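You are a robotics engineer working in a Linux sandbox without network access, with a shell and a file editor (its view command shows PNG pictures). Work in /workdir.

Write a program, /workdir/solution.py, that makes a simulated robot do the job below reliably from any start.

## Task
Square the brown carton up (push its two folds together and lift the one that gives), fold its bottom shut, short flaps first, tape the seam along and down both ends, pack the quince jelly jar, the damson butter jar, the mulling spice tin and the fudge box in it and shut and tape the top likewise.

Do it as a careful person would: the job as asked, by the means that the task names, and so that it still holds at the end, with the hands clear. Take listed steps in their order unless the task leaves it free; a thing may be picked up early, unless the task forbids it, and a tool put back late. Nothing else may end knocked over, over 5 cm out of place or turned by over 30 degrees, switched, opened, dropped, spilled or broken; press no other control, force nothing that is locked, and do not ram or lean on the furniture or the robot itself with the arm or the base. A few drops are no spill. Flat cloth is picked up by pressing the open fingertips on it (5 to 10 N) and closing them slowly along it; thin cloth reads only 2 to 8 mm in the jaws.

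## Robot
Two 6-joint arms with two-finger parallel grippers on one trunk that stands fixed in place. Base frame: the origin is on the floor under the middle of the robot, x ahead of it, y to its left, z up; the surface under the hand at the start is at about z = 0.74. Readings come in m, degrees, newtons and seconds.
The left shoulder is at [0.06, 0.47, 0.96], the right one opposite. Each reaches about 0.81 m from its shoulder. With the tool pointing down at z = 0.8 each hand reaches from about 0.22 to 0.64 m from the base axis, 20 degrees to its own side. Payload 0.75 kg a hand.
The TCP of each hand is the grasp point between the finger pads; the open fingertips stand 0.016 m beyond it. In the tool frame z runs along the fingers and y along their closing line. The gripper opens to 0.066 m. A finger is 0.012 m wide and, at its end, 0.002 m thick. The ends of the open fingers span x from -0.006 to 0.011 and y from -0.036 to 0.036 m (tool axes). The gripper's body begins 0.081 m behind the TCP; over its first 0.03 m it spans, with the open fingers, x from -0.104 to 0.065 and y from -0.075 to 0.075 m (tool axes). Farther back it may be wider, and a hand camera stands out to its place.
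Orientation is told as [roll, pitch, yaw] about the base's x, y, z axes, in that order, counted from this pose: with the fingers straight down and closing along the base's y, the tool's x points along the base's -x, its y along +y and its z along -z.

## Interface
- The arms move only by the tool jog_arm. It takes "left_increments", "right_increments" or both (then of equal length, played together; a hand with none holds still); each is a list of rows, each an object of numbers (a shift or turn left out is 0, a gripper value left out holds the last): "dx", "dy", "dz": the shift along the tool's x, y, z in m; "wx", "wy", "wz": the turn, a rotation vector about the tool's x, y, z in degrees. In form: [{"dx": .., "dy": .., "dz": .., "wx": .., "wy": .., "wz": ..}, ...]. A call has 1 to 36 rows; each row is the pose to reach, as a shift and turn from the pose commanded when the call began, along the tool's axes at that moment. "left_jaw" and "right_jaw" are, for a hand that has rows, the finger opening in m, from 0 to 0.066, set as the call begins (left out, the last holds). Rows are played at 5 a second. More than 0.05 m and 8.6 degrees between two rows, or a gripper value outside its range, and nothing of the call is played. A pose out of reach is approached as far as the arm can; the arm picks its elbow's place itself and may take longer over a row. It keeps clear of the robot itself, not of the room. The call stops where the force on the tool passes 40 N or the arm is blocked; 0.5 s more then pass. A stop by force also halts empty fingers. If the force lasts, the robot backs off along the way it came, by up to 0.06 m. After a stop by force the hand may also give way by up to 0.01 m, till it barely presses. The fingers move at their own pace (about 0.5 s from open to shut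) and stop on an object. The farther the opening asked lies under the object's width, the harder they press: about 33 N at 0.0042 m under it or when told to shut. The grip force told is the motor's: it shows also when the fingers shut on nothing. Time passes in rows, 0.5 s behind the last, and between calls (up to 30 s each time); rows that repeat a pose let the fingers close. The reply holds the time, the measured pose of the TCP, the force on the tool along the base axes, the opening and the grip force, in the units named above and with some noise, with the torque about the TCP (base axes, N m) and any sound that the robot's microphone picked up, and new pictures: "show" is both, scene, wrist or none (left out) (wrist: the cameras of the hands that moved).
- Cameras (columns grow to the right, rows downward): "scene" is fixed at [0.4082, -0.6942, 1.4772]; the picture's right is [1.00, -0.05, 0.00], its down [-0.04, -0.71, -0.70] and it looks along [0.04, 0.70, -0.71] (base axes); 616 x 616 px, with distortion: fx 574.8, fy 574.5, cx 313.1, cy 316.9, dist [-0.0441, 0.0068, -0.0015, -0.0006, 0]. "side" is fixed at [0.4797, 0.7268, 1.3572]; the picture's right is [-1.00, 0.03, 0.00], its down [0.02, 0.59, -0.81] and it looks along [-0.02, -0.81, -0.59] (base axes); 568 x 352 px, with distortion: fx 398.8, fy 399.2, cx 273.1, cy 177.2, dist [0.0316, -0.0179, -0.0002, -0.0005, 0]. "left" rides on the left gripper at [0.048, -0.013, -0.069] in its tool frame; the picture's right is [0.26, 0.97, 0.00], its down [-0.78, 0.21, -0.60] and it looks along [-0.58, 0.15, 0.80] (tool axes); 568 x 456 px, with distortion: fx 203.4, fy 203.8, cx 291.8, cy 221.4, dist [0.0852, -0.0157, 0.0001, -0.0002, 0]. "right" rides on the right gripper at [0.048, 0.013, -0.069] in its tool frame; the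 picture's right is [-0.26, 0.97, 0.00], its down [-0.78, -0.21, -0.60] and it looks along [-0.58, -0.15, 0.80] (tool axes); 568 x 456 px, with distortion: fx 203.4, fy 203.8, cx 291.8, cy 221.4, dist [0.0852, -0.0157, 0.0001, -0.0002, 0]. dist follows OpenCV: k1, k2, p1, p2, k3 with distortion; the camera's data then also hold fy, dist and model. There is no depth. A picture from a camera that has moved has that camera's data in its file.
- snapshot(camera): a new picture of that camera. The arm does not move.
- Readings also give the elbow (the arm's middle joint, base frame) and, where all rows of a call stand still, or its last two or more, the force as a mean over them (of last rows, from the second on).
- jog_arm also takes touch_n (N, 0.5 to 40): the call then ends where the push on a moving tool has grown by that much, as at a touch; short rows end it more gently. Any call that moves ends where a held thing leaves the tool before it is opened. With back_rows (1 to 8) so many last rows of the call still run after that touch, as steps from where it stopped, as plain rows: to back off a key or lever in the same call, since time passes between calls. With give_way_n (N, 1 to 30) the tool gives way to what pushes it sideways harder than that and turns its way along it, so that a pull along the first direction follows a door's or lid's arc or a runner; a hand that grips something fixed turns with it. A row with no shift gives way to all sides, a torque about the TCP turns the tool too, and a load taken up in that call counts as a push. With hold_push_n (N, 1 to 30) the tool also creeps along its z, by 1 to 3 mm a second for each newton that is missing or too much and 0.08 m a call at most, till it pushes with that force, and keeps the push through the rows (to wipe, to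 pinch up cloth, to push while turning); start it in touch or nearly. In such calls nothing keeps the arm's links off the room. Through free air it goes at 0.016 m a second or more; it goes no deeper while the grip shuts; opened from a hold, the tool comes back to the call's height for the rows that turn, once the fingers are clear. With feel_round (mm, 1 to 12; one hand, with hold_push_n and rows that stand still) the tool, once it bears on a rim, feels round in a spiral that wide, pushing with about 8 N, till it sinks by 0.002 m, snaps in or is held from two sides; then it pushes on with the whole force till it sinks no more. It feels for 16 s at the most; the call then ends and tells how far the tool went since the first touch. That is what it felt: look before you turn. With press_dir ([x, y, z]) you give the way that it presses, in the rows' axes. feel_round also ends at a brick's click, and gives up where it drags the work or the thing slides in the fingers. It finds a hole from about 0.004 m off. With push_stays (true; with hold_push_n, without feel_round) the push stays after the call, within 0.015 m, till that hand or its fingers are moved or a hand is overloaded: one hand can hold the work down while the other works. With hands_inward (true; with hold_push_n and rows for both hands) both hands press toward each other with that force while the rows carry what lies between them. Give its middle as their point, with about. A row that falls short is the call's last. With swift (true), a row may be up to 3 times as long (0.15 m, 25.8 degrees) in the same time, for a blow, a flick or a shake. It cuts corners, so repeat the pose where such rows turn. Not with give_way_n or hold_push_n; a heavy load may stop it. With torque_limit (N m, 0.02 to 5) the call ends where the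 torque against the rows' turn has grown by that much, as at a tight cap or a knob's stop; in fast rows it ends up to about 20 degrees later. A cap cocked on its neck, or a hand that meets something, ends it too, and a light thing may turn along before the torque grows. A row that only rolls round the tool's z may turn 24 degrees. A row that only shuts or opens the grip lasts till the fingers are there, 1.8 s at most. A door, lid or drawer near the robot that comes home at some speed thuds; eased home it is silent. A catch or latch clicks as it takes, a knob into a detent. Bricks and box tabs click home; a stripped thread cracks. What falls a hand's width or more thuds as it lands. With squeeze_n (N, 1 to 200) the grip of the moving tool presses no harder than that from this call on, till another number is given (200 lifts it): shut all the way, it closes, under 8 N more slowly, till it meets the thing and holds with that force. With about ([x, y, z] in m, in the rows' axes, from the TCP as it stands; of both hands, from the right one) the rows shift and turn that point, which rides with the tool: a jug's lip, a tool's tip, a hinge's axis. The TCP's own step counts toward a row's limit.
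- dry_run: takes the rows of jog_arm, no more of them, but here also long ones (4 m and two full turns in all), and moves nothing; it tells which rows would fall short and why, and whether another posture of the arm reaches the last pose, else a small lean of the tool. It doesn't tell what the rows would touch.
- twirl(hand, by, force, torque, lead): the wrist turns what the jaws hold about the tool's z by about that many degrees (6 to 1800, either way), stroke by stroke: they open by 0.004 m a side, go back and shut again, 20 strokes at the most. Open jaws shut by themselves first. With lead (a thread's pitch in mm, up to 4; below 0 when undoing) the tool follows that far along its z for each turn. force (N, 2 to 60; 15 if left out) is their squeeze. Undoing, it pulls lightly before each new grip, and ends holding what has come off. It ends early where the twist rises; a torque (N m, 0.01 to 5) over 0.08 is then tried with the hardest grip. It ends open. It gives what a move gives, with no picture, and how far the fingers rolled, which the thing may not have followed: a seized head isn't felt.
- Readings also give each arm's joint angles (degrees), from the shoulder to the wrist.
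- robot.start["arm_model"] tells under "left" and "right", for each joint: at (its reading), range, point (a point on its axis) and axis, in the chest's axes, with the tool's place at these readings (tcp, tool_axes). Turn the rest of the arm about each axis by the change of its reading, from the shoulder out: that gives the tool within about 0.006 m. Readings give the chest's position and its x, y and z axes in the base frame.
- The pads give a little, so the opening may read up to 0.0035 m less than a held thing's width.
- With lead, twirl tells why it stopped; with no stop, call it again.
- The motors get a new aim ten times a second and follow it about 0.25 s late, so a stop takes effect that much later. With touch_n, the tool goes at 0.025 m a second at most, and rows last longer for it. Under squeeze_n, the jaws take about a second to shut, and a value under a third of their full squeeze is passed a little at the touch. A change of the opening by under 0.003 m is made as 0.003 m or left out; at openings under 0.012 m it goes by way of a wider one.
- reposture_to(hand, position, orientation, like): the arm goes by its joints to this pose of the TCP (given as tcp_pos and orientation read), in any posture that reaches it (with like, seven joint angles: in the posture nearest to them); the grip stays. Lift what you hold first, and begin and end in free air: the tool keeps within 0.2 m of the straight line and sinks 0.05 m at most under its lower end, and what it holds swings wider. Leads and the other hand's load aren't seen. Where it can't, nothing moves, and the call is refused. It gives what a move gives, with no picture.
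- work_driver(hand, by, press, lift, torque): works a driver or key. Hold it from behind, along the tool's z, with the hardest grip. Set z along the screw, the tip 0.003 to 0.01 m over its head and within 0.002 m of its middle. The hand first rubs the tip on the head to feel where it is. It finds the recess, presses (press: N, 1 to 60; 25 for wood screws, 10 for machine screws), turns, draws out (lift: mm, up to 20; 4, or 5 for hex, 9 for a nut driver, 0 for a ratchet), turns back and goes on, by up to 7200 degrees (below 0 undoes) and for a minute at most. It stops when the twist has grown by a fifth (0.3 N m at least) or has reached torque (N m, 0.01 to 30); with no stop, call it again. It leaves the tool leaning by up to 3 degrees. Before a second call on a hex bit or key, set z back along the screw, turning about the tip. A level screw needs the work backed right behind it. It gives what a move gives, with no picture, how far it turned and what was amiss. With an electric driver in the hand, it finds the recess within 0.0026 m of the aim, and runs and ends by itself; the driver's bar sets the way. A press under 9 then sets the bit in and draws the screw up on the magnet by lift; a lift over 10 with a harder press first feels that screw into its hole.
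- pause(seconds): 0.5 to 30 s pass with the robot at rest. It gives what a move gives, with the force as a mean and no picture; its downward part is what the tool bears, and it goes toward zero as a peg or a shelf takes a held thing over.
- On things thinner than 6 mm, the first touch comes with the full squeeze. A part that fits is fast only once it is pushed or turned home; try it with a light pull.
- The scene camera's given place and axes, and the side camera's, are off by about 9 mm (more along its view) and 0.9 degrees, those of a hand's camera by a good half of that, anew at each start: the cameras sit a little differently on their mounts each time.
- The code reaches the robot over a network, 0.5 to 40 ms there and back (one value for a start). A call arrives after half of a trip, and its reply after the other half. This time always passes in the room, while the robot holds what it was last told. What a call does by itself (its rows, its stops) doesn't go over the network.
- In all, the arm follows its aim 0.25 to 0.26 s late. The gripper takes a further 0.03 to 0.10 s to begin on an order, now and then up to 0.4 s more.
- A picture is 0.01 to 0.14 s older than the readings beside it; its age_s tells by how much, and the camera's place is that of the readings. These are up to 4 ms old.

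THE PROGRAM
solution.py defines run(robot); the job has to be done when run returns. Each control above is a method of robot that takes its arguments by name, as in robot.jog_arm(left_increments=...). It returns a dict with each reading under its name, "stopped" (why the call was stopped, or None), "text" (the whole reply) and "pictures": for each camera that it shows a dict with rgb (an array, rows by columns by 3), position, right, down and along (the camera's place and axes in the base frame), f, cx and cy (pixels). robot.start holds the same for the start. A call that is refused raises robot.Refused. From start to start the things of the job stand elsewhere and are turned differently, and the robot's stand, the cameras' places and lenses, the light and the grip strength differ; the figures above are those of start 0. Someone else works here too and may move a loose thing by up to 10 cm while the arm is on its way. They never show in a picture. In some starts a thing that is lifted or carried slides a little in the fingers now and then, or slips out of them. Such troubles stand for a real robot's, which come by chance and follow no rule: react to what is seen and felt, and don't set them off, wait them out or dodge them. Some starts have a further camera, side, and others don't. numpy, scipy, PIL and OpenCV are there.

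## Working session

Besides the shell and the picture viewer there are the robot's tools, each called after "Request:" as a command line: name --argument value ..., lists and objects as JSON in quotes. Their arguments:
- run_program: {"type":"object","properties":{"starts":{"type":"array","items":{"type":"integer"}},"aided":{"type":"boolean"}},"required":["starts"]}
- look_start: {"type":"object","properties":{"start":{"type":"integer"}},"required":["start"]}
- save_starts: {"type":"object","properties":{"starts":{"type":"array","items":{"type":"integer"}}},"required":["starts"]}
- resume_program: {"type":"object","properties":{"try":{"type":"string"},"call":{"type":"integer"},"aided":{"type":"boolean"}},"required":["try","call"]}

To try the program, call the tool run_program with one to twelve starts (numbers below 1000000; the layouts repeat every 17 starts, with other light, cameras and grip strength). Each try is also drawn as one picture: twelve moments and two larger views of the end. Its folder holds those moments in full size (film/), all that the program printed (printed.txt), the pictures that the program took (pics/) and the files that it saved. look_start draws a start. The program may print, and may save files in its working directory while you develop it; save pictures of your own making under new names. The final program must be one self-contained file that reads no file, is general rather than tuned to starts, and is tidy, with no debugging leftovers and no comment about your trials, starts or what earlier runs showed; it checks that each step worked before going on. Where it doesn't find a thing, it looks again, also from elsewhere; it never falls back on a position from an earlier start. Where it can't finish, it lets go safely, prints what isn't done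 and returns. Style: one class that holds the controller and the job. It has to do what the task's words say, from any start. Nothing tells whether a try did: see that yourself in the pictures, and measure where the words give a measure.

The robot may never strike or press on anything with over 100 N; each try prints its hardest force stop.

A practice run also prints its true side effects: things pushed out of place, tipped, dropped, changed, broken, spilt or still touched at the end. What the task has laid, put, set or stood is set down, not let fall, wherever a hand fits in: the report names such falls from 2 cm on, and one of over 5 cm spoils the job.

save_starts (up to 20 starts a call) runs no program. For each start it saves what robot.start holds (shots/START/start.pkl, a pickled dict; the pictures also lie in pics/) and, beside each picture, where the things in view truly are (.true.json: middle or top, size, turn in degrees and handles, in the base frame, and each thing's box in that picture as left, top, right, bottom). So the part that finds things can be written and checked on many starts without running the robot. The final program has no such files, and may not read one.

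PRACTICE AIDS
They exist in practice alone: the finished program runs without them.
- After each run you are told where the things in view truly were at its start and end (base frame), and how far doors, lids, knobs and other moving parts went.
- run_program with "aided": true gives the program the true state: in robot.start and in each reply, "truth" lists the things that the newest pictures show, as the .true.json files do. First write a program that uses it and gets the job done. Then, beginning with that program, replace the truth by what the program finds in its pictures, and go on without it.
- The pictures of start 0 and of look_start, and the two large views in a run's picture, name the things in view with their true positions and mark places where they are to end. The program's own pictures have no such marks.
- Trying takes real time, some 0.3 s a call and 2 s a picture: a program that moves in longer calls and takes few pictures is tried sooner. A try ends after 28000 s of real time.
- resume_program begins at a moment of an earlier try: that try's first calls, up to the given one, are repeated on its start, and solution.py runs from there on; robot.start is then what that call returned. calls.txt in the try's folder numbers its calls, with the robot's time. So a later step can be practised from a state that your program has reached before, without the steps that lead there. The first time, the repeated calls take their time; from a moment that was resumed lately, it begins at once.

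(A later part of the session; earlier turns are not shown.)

View /workdir/runs/084_start522/film.png

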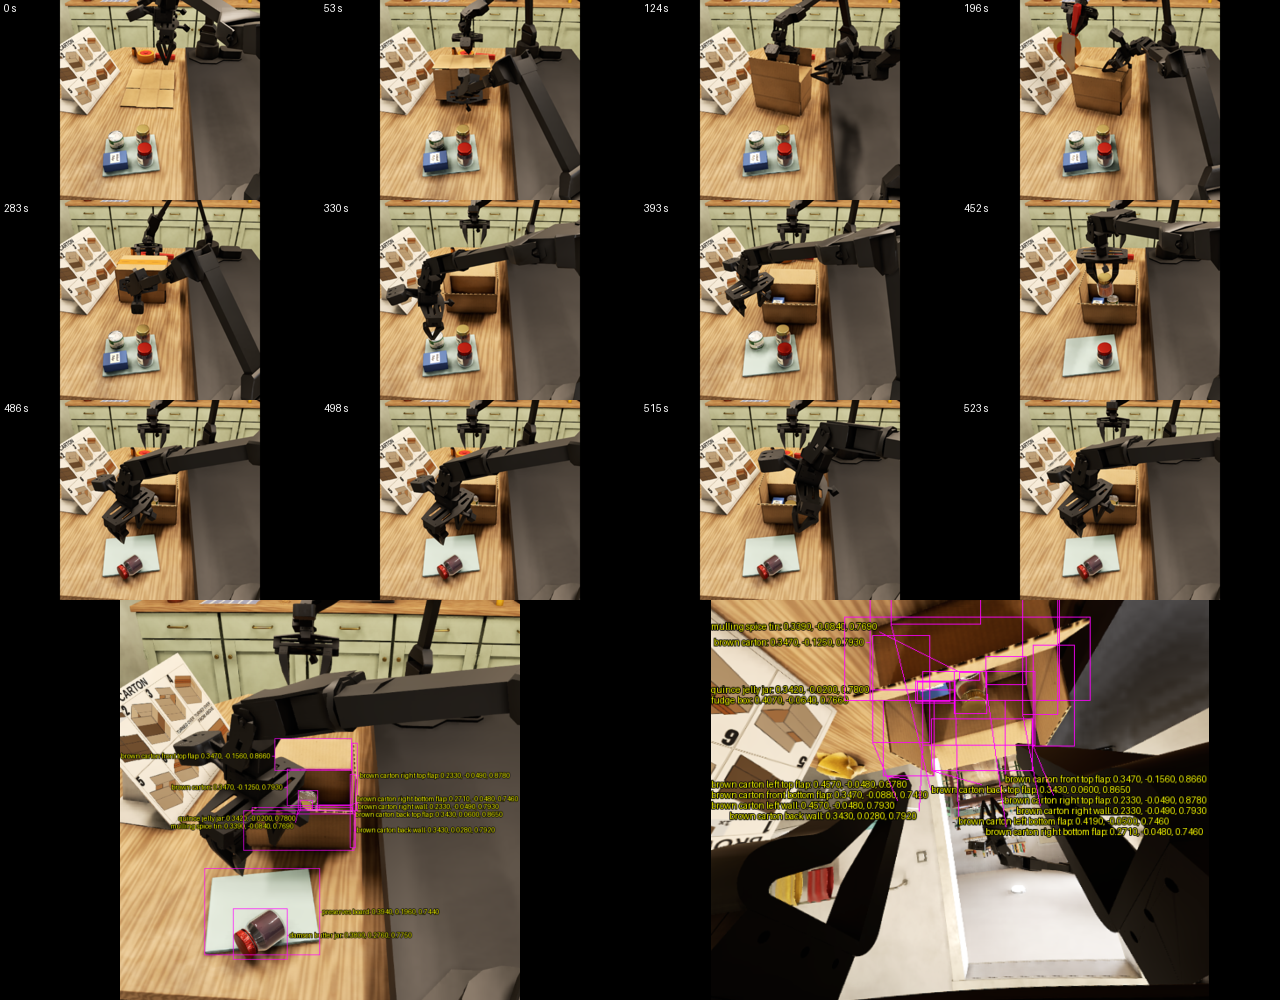

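```bash
cd /workdir/src; cat b_motion.py
```

```text
class CartonPacker:
    """The controller of both arms, the eyes and the job."""

    def __init__(self, robot):
        self.robot = robot
        self.reading = robot.start
        self.init_sight()
        self.joints = {hand: self.read_joints(hand) for hand in HANDS}
        self.goal = {hand: self.pose(hand) for hand in HANDS}
        self.sent = dict(self.goal)
        self.sense = {hand: np.zeros(6) for hand in HANDS}
        self.held = {hand: None for hand in HANDS}
        self.taken_at, self.grasp = dict(self.goal), None
        self.slackened = set()
        self.gun_lifted = False
        self.rips, self.most_rips, self.aside = 0, 0, 0.0

    # ---------------------------------------------------------------- moving

    def call(self, control, **arguments):
        """Calls the robot, and counts the rips with which tape has come off the roll since it last parted."""
        try:
            reply = getattr(self.robot, control)(**arguments)
        except self.robot.Refused as refusal:
            raise RuntimeError(f'the robot refused a move ({refusal})') from refusal
        self.reading = {**self.reading, 'stopped': None, **reply}
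        for line in reply.get('text', '').splitlines():
            for sound in re.findall(r'\b(rip|snap)\b', line) if line.startswith('heard') else ():
                self.rips = self.rips + 1 if sound == 'rip' else 0
                self.most_rips = max(self.most_rips, self.rips)
        return reply

    def read_pose(self, hand):
        axes = Rotation.from_euler('xyz', self.reading[hand + '_orientation'], degrees=True).as_matrix() @ TOOL_DOWN
        return np.array(self.reading[hand + '_tcp_pos']) + TCP_TO_TIP * axes[:, 2], axes

    def read_joints(self, hand):
        return np.delete(np.array(self.reading[hand + '_joint angles'], float), 2)

    def true_joints(self, hand):
        return self.read_joints(hand) + self.state[JOINTS[hand]]

    def pose(self, hand):
        """The pose as read, put right by what the cameras have told of the joints' errors."""
        return corrected(hand, self.read_joints(hand), self.state[JOINTS[hand]], self.read_pose(hand))

    def lag(self, hand):
        """How far the fingertips are held off their goal."""
        return self.pose(hand)[0] - self.goal[hand][0]

    def width(self, hand):
        return self.reading[hand + '_grip_width']

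    def reach(self, hand, pose, near):
        joints = inverse(hand, pose, near)
        if joints is None:
            raise RuntimeError(f'a place is out of the {hand} arm\'s reach')
        return joints

    def straight_path(self, hand, poses, step):
        path, (point, axes) = [], self.goal[hand]
        for end_point, end_axes in poses:
            turn = to_rotvec(axes.T @ end_axes)
            count = max(1, int(np.ceil(max(np.linalg.norm(end_point - point) / step, np.linalg.norm(turn) / 6.2))))
            path += [(point + (end_point - point) * part, axes @ from_rotvec(turn * part))
                     for part in np.arange(1, count + 1) / count]
            point, axes = end_point, end_axes
        return path

    def swinging_path(self, hand, poses, step):
        """Straight lines for the fingertips on which the tool turns evenly by the joints, for long ways."""
        path, point, joints, parts = [], self.goal[hand][0], self.joints[hand], np.linspace(0, 1, 31)
        for pose in poses:
            change, shift = self.reach(hand, pose, None) - joints, pose[0] - point
            samples = [forward(hand, joints + change * part)[1] for part in parts]
            least = max(np.linalg.norm(shift) / 30 / step, np.abs(change).max() / 30 / 12)
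            rows = np.cumsum([0] + [max(least, np.linalg.norm(to_rotvec(a.T @ b)) / 6.5)
                                    for a, b in zip(samples, samples[1:])])
            count = max(1, int(np.ceil(rows[-1])))
            path += [(point + shift * part, forward(hand, joints + change * part)[1])
                     for part in np.interp(np.arange(1, count + 1) / count * rows[-1], rows, parts)]
            point, joints = pose[0], joints + change
        return path

    def commands(self, hand, path):
        """For each pose of a path: the pose to send, the joint angles and their sense of turning."""
        joints, sense, result = self.joints[hand], self.sense[hand], []
        for pose in path:
            following = self.reach(hand, pose, joints)
            sense = np.clip(sense + (following - joints) / 0.25, -1, 1)
            joints = following
            errors = self.state[JOINTS[hand]] + friction_lag(hand, joints, sense, self.gun_lifted and hand == 'right')
            result.append((forward(hand, np.clip(joints - errors, *(JOINT_RANGE + vec(0.5, -0.5)).T)), joints, sense))
        return result

    def row(self, hand, pose):
        point, axes = self.sent[hand]
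        shift = axes.T @ (pose[0] - point - TCP_TO_TIP * (pose[1][:, 2] - axes[:, 2]))
        return dict(zip(('dx', 'dy', 'dz', 'wx', 'wy', 'wz'), map(float, [*shift, *to_rotvec(axes.T @ pose[1])])))

    def plan(self, targets, step, hold, swing):
        """Paths of equal length for the hands and their commands, in rows that are short enough."""
        draw = self.swinging_path if swing else self.straight_path
        paths = {hand: draw(hand, poses if isinstance(poses, list) else [poses], step)
                 for hand, poses in targets.items()}
        count = max(map(len, paths.values())) + hold
        paths = {hand: path + path[-1:] * (count - len(path)) for hand, path in paths.items()}
        planned = {hand: self.commands(hand, path) for hand, path in paths.items()}
        for hand, commands in planned.items():
            points = [self.sent[hand][0]] + [command[0][0] for command in commands]
            if np.linalg.norm(np.diff(points, axis=0), axis=1).max() > 0.046 and step > 0.008:
                return self.plan(targets, 0.75 * step, hold, swing)
        return paths, planned, count

    def move(self, step=0.028, hold=0, swing=False, left=None, right=None, **orders):
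        """Takes the hands through a pose or a list of poses."""
        targets = {hand: poses for hand, poses in zip(HANDS, (left, right)) if poses is not None}
        paths, planned, count = self.plan(targets, step, hold, swing)
        done = 0
        while done < count:
            rows = {hand + '_increments': [self.row(hand, command[0]) for command in commands[done:done + 36]]
                    for hand, commands in planned.items()}
            stop = self.call('jog_arm', **rows, **orders).get('stopped')
            if stop:
                self.after_stop(stop, [hand for hand in HANDS if hand not in paths])
                done = min(done + int(stop.split('row ')[1].split()[0]), count - 1)
                return self.move(step, **{hand: path[done:] for hand, path in paths.items()})
            done = min(done + 36, count)
            for hand, path in paths.items():
                self.sent[hand], self.joints[hand], self.sense[hand] = planned[hand][done - 1]
                self.goal[hand] = path[done - 1]
                if np.abs(self.true_joints(hand) - self.joints[hand]).max() > 45:
                    self.joints[hand] = self.true_joints(hand)
        for hand in self.slackened.intersection(paths) if swing else ():
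            self.repose(hand, self.goal[hand])

    def after_stop(self, stop, idle):
        """A stop slackens both arms: an idle one presses again. What an idle hand loses is missed later."""
        goals, self.slackened = dict(self.goal), set(HANDS)
        for hand in HANDS:
            self.sent[hand], self.goal[hand] = self.read_pose(hand), self.pose(hand)
            self.joints[hand] = self.true_joints(hand)
        culprit = 'left' if 'left hand' in stop else 'right'
        for hand in idle:
            if hand != culprit:
                self.move(**{hand: goals[hand]})
        if 'held thing left' not in stop:
            raise RuntimeError(f'the {culprit} arm was blocked')
        name, self.held[culprit] = self.held[culprit], None
        self.gun_lifted = self.gun_lifted and name != 'tape gun'
        if name and culprit not in idle:
            raise RuntimeError(f'the {name} slipped out of the fingers')

    def repose(self, hand, pose):
        """Goes to a pose from any posture, which also tells exactly what the arm is commanded."""
        self.joints[hand] = self.reach(hand, pose, None)
        point, axes = self.sent[hand] = self.commands(hand, [pose])[0][0]
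        self.goal[hand] = pose
        self.slackened.discard(hand)
        self.call('reposture_to', hand=hand, position=(point - TCP_TO_TIP * axes[:, 2]).tolist(),
                  orientation=Rotation.from_matrix(axes @ TOOL_DOWN).as_euler('xyz', degrees=True).tolist(),
                  like=np.insert(self.joints[hand], 2, 0).tolist())

    def grip(self, hand, opening, hold=2, **options):
        self.move(hold=hold, **{hand: self.goal[hand], hand + '_jaw': opening}, **options)

    def take(self, hand, name, least, most, **options):
        """Shuts the jaws and checks that something of the right width is in them."""
        self.grip(hand, 0.0, **options)
        if not least < self.width(hand) < most:
            raise RuntimeError(f'the {name} is not in the jaws')
        self.held[hand], self.taken_at[hand] = name, self.goal[hand]

    def release(self, hand, opening, **options):
        self.held[hand] = None
        self.grip(hand, opening, **options)

    def feel(self, steps, tries):
        """Steps each hand by its given shift until it no longer follows."""
        ways = {hand: shift / np.linalg.norm(shift) for hand, shift in steps.items()}
        history = {hand: [] for hand in steps}
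        for _ in range(tries):
            for hand, way in list(ways.items()):
                history[hand].append((-self.lag(hand) @ way, -way @ self.reading[hand + '_wrist_force']))
                lag, force = history[hand][-1] - np.min(history[hand][-4:], axis=0)
                if lag > 0.006 or (lag > 0.0025 and force > 9 and history[hand][-1][1] > 14):
                    del ways[hand]
            if not ways:
                return True
            self.move(**{hand: (self.goal[hand][0] + steps[hand], self.goal[hand][1]) for hand in ways})
        return False
```

```bash
cd /workdir/runs; grep -l "slipped" */out.txt | tr '\n' ' '; echo; grep -l slipped */printed.txt | tr '\n' ' '; echo; for f in $(grep -l "slipped" 0[6-8]*/out.txt); do echo "# $f"; grep -B4 -A3 "slipped" $f | grep -v "see#" | cut -c1-230; done | head -120
```

```text
056_start16/out.txt 060_start111/out.txt 062_start120/out.txt 062_start130/out.txt 074_start404/out.txt 074_start405/out.txt 076_start401/out.txt 077_start401/out.txt 077_start420/out.txt 077_start422/out.txt 079_start434/out.txt 079_start438/out.txt 
060_start111/printed.txt 062_start120/printed.txt 062_start130/printed.txt 074_start404/printed.txt 074_start405/printed.txt 076_start401/printed.txt 077_start401/printed.txt 077_start420/printed.txt 077_start422/printed.txt 079_start434/printed.txt 079_start438/printed.txt 084_start516/printed.txt 084_start517/printed.txt 084_start522/printed.txt 084_start523/printed.txt 
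# 060_start111/out.txt
[245] pick:1441 t=326.3 S(348,-122,792) A1 t90 sk-1 F0 L-55 N-0 R-55 |l e=[1 0 1] F=[ 3 -1  5] w=66
[246] pick:1442 t=329.0 S(348,-122,792) A1 t90 sk-1 F0 L-55 N-0 R-55 |l e=[-1  1 -1] F=[ 0 -1  5] w=50
[248] pick:1443 t=332.3 S(348,-122,792) A1 t90 sk-1 F0 L-55 N-0 R-55 |r e=[0 0 0] F=[-1  0 -8] w=66
[248] pick:1443 t=332.3 S(348,-122,792) A1 t90 sk-1 F0 L-55 N-0 R-55 |l e=[0 0 0] F=[-3  3  0] w=14
   RETRY the fudge box slipped out of the fingers
[249] back_off:916 t=333.4 S(348,-122,792) A1 t90 sk-1 F0 L-55 N-0 R-55 |l e=[0 0 0] F=[-5  4 -2] w=66
[250] back_off:917 t=334.5 S(348,-122,792) A1 t90 sk-1 F0 L-55 N-0 R-55 |l e=[ 1 -2  5] F=[ 0  0 -8] w=66
[251] pick:1437 t=335.8 S(348,-122,792) A1 t90 sk-1 F0 L-55 N-0 R-55 |l e=[ 2 -3  8] F=[ 1 -1  5] w=66
# 062_start120/out.txt
[401] take_gun:1311 t=496.1 S(387,-150,792) A-34 t90 sk-2 F90 L90 N90 R89 |r e=[1 0 2] F=[ 4 -2  5] w=66
[402] take_gun:1312 t=499.8 S(387,-150,792) A-34 t90 sk-2 F90 L90 N90 R89 |r e=[-1  0 -1] F=[1 0 4] w=22
[404] take_gun:1313 t=504.0 S(387,-150,792) A-34 t90 sk-2 F90 L90 N90 R87 |l e=[ 4 -9 42] F=[-3  9 15] w=66
[404] take_gun:1313 t=504.0 S(387,-150,792) A-34 t90 sk-2 F90 L90 N90 R87 |r e=[0 0 0] F=[-1  0  1] w=0
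   RETRY the tape gun slipped out of the fingers
[405] drop_gun_grip:1326 t=505.1 S(387,-150,792) A-34 t90 sk-2 F90 L90 N90 R87 |r e=[1 0 0] F=[ 4 -2  0] w=66
[406] back_off:943 t=506.2 S(387,-150,792) A-34 t90 sk-2 F90 L90 N90 R87 |r e=[1 0 0] F=[ 2 -1 -1] w=66
[407] back_off:945 t=507.5 S(387,-150,792) A-34 t90 sk-2 F90 L90 N90 R87 |r e=[ 1 -1  7] F=[-2  0 -8] w=66
# 062_start130/out.txt
=== 6 put the gun back call=188 t=244.2 W=1161
[189] lay_gun_down:1331 t=249.3 S(381,-126,866) A-22 t90 sk1 F90 L90 N90 R89 |r e=[ 0  0 -2] F=[-16  -1 -11] w=22 G[0.527, -0.394, 0.958] y-11.0 t47
[191] lay_gun_down:1333 t=251.9 S(381,-126,866) A-22 t90 sk1 F90 L90 N90 R89 |l e=[0 1 5] F=[ 1 -1 -8] w=40
[191] lay_gun_down:1333 t=251.9 S(381,-126,866) A-22 t90 sk1 F90 L90 N90 R89 |r e=[0 0 0] F=[-1 -1  0] w=0
   RETRY the tape gun slipped out of the fingers
[192] back_off:943 t=253.0 S(381,-126,866) A-22 t90 sk1 F90 L90 N90 R89 |r e=[ 2 -1  2] F=[-8 -1 -6] w=66
[193] back_off:945 t=253.9 S(381,-126,866) A-22 t90 sk1 F90 L90 N90 R89 |r e=[ 2 -1  6] F=[-2  0 -9] w=66
[194] lay_gun_down:1335 t=255.1 S(381,-126,866) A-22 t90 sk1 F90 L90 N90 R89 |r e=[ 2 -1  7] F=[-1  0 -8] w=66
# 074_start404/out.txt
=== 6 put the gun back call=206 t=264.6 W=492
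[208] lay_gun_down:1422 t=274.9 S(379,-120,866) A-19 t90 sk2 F90 L90 N90 R90 |r e=[ 0 -1 -1] F=[-14   9  -9] w=22 G[0.519, -0.685, 0.963] y-15.0 t45
[210] lay_gun_down:1425 t=277.8 S(379,-120,866) A-19 t90 sk2 F90 L90 N90 R90 |l e=[0 0 8] F=[  7 -13   7] w=40
[210] lay_gun_down:1425 t=277.8 S(379,-120,866) A-19 t90 sk2 F90 L90 N90 R90 |r e=[0 0 0] F=[ 3 -2  3] w=0
   RETRY the tape gun slipped out of the fingers
[211] back_off:994 t=278.9 S(379,-120,866) A-19 t90 sk2 F90 L90 N90 R90 |r e=[ 2 -2  2] F=[-7  4 -4] w=66
[212] back_off:996 t=280.1 S(379,-120,866) A-19 t90 sk2 F90 L90 N90 R90 |r e=[ 2 -2  5] F=[ 1 -1 -7] w=66
[213] lay_gun_down:1426 t=281.2 S(379,-120,866) A-19 t90 sk2 F90 L90 N90 R90 |r e=[ 2 -2  6] F=[ 1  0 -7] w=66
# 074_start405/out.txt
[342] pick:1668 t=419.6 S(376,-34,792) A0 t89 sk-2 F-1 L-49 N0 R-56 |l e=[1 0 1] F=[ 3 -3  6] w=66
[343] pick:1669 t=421.4 S(376,-34,792) A0 t89 sk-2 F-1 L-49 N0 R-56 |l e=[0 0 0] F=[-6  4  6] w=45
[345] pick:1670 t=424.0 S(376,-34,792) A0 t89 sk-2 F-1 L-49 N0 R-56 |r e=[0 1 5] F=[-3 -1  2] w=66
[345] pick:1670 t=424.0 S(376,-34,792) A0 t89 sk-2 F-1 L-49 N0 R-56 |l e=[0 0 0] F=[1 0 0] w=0
   RETRY the quince jar slipped out of the fingers
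[346] back_off:994 t=425.1 S(376,-34,792) A0 t89 sk-2 F-1 L-49 N0 R-56 |l e=[0 0 0] F=[0 0 1] w=66
[347] back_off:996 t=426.4 S(376,-34,792) A0 t89 sk-2 F-1 L-49 N0 R-56 |l e=[ 1 -1  4] F=[-2  1 -8] w=66
[349] pick:1664 t=428.0 S(376,-34,792) A0 t89 sk-2 F-1 L-49 N0 R-56 |l e=[1 1 1] F=[ 2 -2  7] w=66
# 076_start401/out.txt
[317] place:1704 t=391.5 S(344,-62,792) A0 t89 sk0 F0 L-52 N-0 R-55 |l e=[ 1  1 -4] F=[-3  4 -6] w=44 qui[346  72 943]t10
[323] place:1707 t=395.1 S(341,-67,793) A3 t90 sk1 F0 L-52 N-0 R-54 |r e=[2 0 5] F=[-10  -4  -2] w=66 qui[352 -35 770]t90
[323] place:1707 t=395.1 S(341,-67,793) A3 t90 sk1 F0 L-52 N-0 R-54 |l e=[0 0 0] F=[-2  4  0] w=0 qui[352 -35 770]t90
   RETRY the quince jar slipped out of the fingers
[324] back_off:995 t=396.2 S(341,-67,793) A3 t90 sk1 F0 L-52 N-0 R-54 |l e=[ 1 -1  1] F=[ 3 -4 -6] w=66 qui[352 -35 770]t90
[325] back_off:997 t=396.9 S(341,-67,793) A3 t90 sk1 F0 L-52 N-0 R-54 |l e=[ 0 -1  9] F=[ 0 -1 -6] w=66 qui[352 -35 770]t90
[327] pick:1674 t=399.8 S(341,-67,793) A3 t90 sk1 F0 L-52 N-0 R-54 |l e=[3 2 5] F=[ 5 -3  1] w=66 qui[352 -35 770]t90
# 077_start401/out.txt
[264] pick:1682 t=344.2 S(339,-129,794) A1 t91 sk0 F0 L-54 N-0 R-55 |l e=[1 0 0] F=[0 0 5] w=66
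[265] pick:1683 t=346.9 S(339,-129,794) A1 t91 sk0 F0 L-54 N-0 R-55 |l e=[ 0  0 -1] F=[0 1 6] w=49
[267] pick:1684 t=350.1 S(339,-129,794) A1 t91 sk0 F0 L-54 N-0 R-55 |r e=[1 0 2] F=[ 7 -1 -3] w=66
[267] pick:1684 t=350.1 S(339,-129,794) A1 t91 sk0 F0 L-54 N-0 R-55 |l e=[1 1 0] F=[ 0 -2  2] w=16
   RETRY the fudge box slipped out of the fingers
[268] back_off:996 t=351.2 S(339,-129,794) A1 t91 sk0 F0 L-54 N-0 R-55 |l e=[1 0 0] F=[0 0 1] w=66
[269] back_off:998 t=352.1 S(339,-129,794) A1 t91 sk0 F0 L-54 N-0 R-55 |l e=[1 0 3] F=[ 1  0 -8] w=66
[271] pick:1678 t=354.1 S(339,-129,794) A1 t91 sk0 F0 L-54 N-0 R-55 |l e=[1 0 0] F=[1 1 4] w=66
--
[312] pick:1682 t=391.5 S(339,-61,792) A0 t89 sk-0 F0 L-53 N-0 R-55 |l e=[1 0 1] F=[ 2 -1  5] w=63
[313] pick:1683 t=393.2 S(339,-61,792) A0 t89 sk-0 F0 L-53 N-0 R-55 |l e=[ 1 -1  1] F=[1 0 3] w=51
[315] pick:1684 t=396.2 S(339,-61,792) A0 t89 sk-0 F0 L-53 N-0 R-55 |r e=[1 1 4] F=[0 2 4] w=66
[315] pick:1684 t=396.2 S(339,-61,792) A0 t89 sk-0 F0 L-53 N-0 R-55 |l e=[0 0 0] F=[1 0 0] w=0
   RETRY the spice tin slipped out of the fingers
[316] back_off:996 t=397.3 S(339,-61,792) A0 t89 sk-0 F0 L-53 N-0 R-55 |l e=[0 0 0] F=[-2  2  0] w=66
[317] back_off:998 t=398.2 S(339,-61,792) A0 t89 sk-0 F0 L-53 N-0 R-55 |l e=[3 1 3] F=[ 0 -1 -7] w=66
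[319] pick:1678 t=399.9 S(339,-61,792) A0 t89 sk-0 F0 L-53 N-0 R-55 |l e=[1 0 0] F=[1 0 4] w=66
# 077_start420/out.txt
[294] shift_sideways:1663 t=382.6 S(344,-124,792) A1 t90 sk-1 F-1 N1 R-55 |r e=[ 3 -3  2] F=[-7 -2  7] w=66
[295] shift_sideways:1665 t=384.6 S(344,-51,792) A1 t90 sk-1 F-1 N1 R-55 |r e=[ 3 -1  0] F=[-7 -5  7] w=66
[296] shift_sideways:1666 t=387.1 S(344,-50,792) A1 t90 sk-1 F-1 L-56 N1 R-55 |r e=[ 1  0 -2] F=[ 0  0 -8] w=66
   RETRY the fudge box slipped out of the fingers
[301] back_off:996 t=389.1 S(344,-50,792) A1 t90 sk-1 F-1 L-56 N1 R-55 |l e=[-2 -1  5] F=[ 3 -3 -4] w=66
[302] back_off:998 t=389.9 S(344,-50,792) A1 t90 sk-1 F-1 L-56 N1 R-55 |l e=[-2  0 -1] F=[-2  1 -7] w=66
[303] pick:1678 t=391.0 S(344,-50,792) A1 t90 sk-1 F-1 L-56 N1 R-55 |l e=[-1  1  3] F=[ 1 -1  5] w=66
# 077_start422/out.txt
[381] pick:1682 t=457.5 S(375,-32,792) A0 t90 sk-1 F-1 L-53 N1 R-54 |l e=[ 1 -1  1] F=[ 2 -3  7] w=66
[382] pick:1683 t=459.2 S(375,-32,792) A0 t90 sk-1 F-1 L-53 N1 R-54 |l e=[ 1 -1 -1] F=[ 2 -2 10] w=45
[384] pick:1684 t=462.2 S(375,-32,792) A0 t90 sk-1 F-1 L-53 N1 R-54 |r e=[0 0 6] F=[1 0 4] w=66
[384] pick:1684 t=462.2 S(375,-32,792) A0 t90 sk-1 F-1 L-53 N1 R-54 |l e=[0 0 0] F=[ 1 -1  1] w=0
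   RETRY the damson jar slipped out of the fingers
[385] back_off:996 t=463.3 S(375,-32,792) A0 t90 sk-1 F-1 L-53 N1 R-54 |l e=[1 1 0] F=[ 3 -2  0] w=66
[386] back_off:998 t=464.2 S(375,-32,792) A0 t90 sk-1 F-1 L-53 N1 R-54 |l e=[1 0 5] F=[ 0  0 -8] w=66
[388] pick:1678 t=465.9 S(375,-32,792) A0 t90 sk-1 F-1 L-53 N1 R-54 |l e=[1 0 1] F=[1 0 6] w=66
# 079_start434/out.txt
[301] pick:1688 t=368.8 S(348,-85,792) A0 t90 sk-2 F0 L-54 N-0 R-54 |l e=[2 0 1] F=[ 2 -1  5] w=66
[302] pick:1689 t=370.5 S(348,-85,792) A0 t90 sk-2 F0 L-54 N-0 R-54 |l e=[ 3 -1  1] F=[ 3 -3  7] w=51
[304] pick:1690 t=373.1 S(348,-85,792) A0 t90 sk-2 F0 L-54 N-0 R-54 |r e=[-1  1  1] F=[ 3  3 -7] w=66
[304] pick:1690 t=373.1 S(348,-85,792) A0 t90 sk-2 F0 L-54 N-0 R-54 |l e=[0 0 0] F=[-4  3 -2] w=0
   RETRY the spice tin slipped out of the fingers
[305] back_off:1002 t=374.2 S(348,-85,792) A0 t90 sk-2 F0 L-54 N-0 R-54 |l e=[ 1 -1  0] F=[ 6 -7  1] w=66
[306] back_off:1004 t=375.3 S(348,-85,792) A0 t90 sk-2 F0 L-54 N-0 R-54 |l e=[1 0 8] F=[ 0 -1 -7] w=66
[308] look_over_goods:1750 t=378.2 S(348,-85,792) A0 t90 sk-2 F0 L-54 N-0 R-54 |l e=[-2  1  4] F=[-1 -1 -1] w=66
--
[395] pick:1688 t=453.8 S(348,-48,792) A0 t90 sk-1 F0 L-54 N-0 R-54 |l e=[1 1 0] F=[ 2 -1  6] w=66
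[396] pick:1689 t=455.5 S(348,-48,792) A0 t90 sk-1 F0 L-54 N-0 R-54 |l e=[ 0  1 -1] F=[-4  2  7] w=44
[398] pick:1690 t=458.3 S(348,-48,792) A0 t90 sk-1 F0 L-54 N-0 R-54 |r e=[0 1 7] F=[-1  0  4] w=66
[398] pick:1690 t=458.3 S(348,-48,792) A0 t90 sk-1 F0 L-54 N-0 R-54 |l e=[0 0 0] F=[ 3 -1  2] w=0
   RETRY the damson jar slipped out of the fingers
[399] back_off:1002 t=459.4 S(348,-48,792) A0 t90 sk-1 F0 L-54 N-0 R-54 |l e=[0 0 0] F=[-2  0 -1] w=66
[400] back_off:1004 t=460.3 S(348,-48,792) A0 t90 sk-1 F0 L-54 N-0 R-54 |l e=[0 1 1] F=[ 1 -1 -8] w=66
[402] look_over_goods:1750 t=463.1 S(348,-48,792) A0 t90 sk-1 F0 L-54 N-0 R-54 |l e=[-1 -1  4] F=[-1 -3  1] w=66
# 079_start438/out.txt
[264] shift_sideways:1670 t=353.9 S(345,-126,792) A1 t90 sk-1 F0 L-54 N-0 R-56 |r e=[ 1 -2  1] F=[-7 -2  7] w=66
[265] shift_sideways:1672 t=355.9 S(344,-50,792) A0 t90 sk-1 F0 L-54 N-0 R-56 |r e=[ 1 -1  1] F=[-6 -6  7] w=66
[266] shift_sideways:1673 t=358.4 S(344,-50,792) A0 t90 sk-1 F0 L-54 N-0 R-56 |r e=[ 0  0 -3] F=[ 2  1 -9] w=66
   RETRY the fudge box slipped out of the fingers
[271] back_off:1002 t=360.4 S(344,-50,792) A0 t90 sk-1 F0 L-54 N-0 R-56 |l e=[-2 -2  4] F=[-2  3 -6] w=66
[272] back_off:1004 t=361.1 S(344,-50,792) A0 t90 sk-1 F0 L-54 N-0 R-56 |l e=[-1 -1 -3] F=[-2  1 -8] w=66
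[273] look_over_goods:1750 t=362.5 S(344,-50,792) A0 t90 sk-1 F0 L-54 N-0 R-56 |l e=[ 0  0 -1] F=[  9 -14   4] w=66
```

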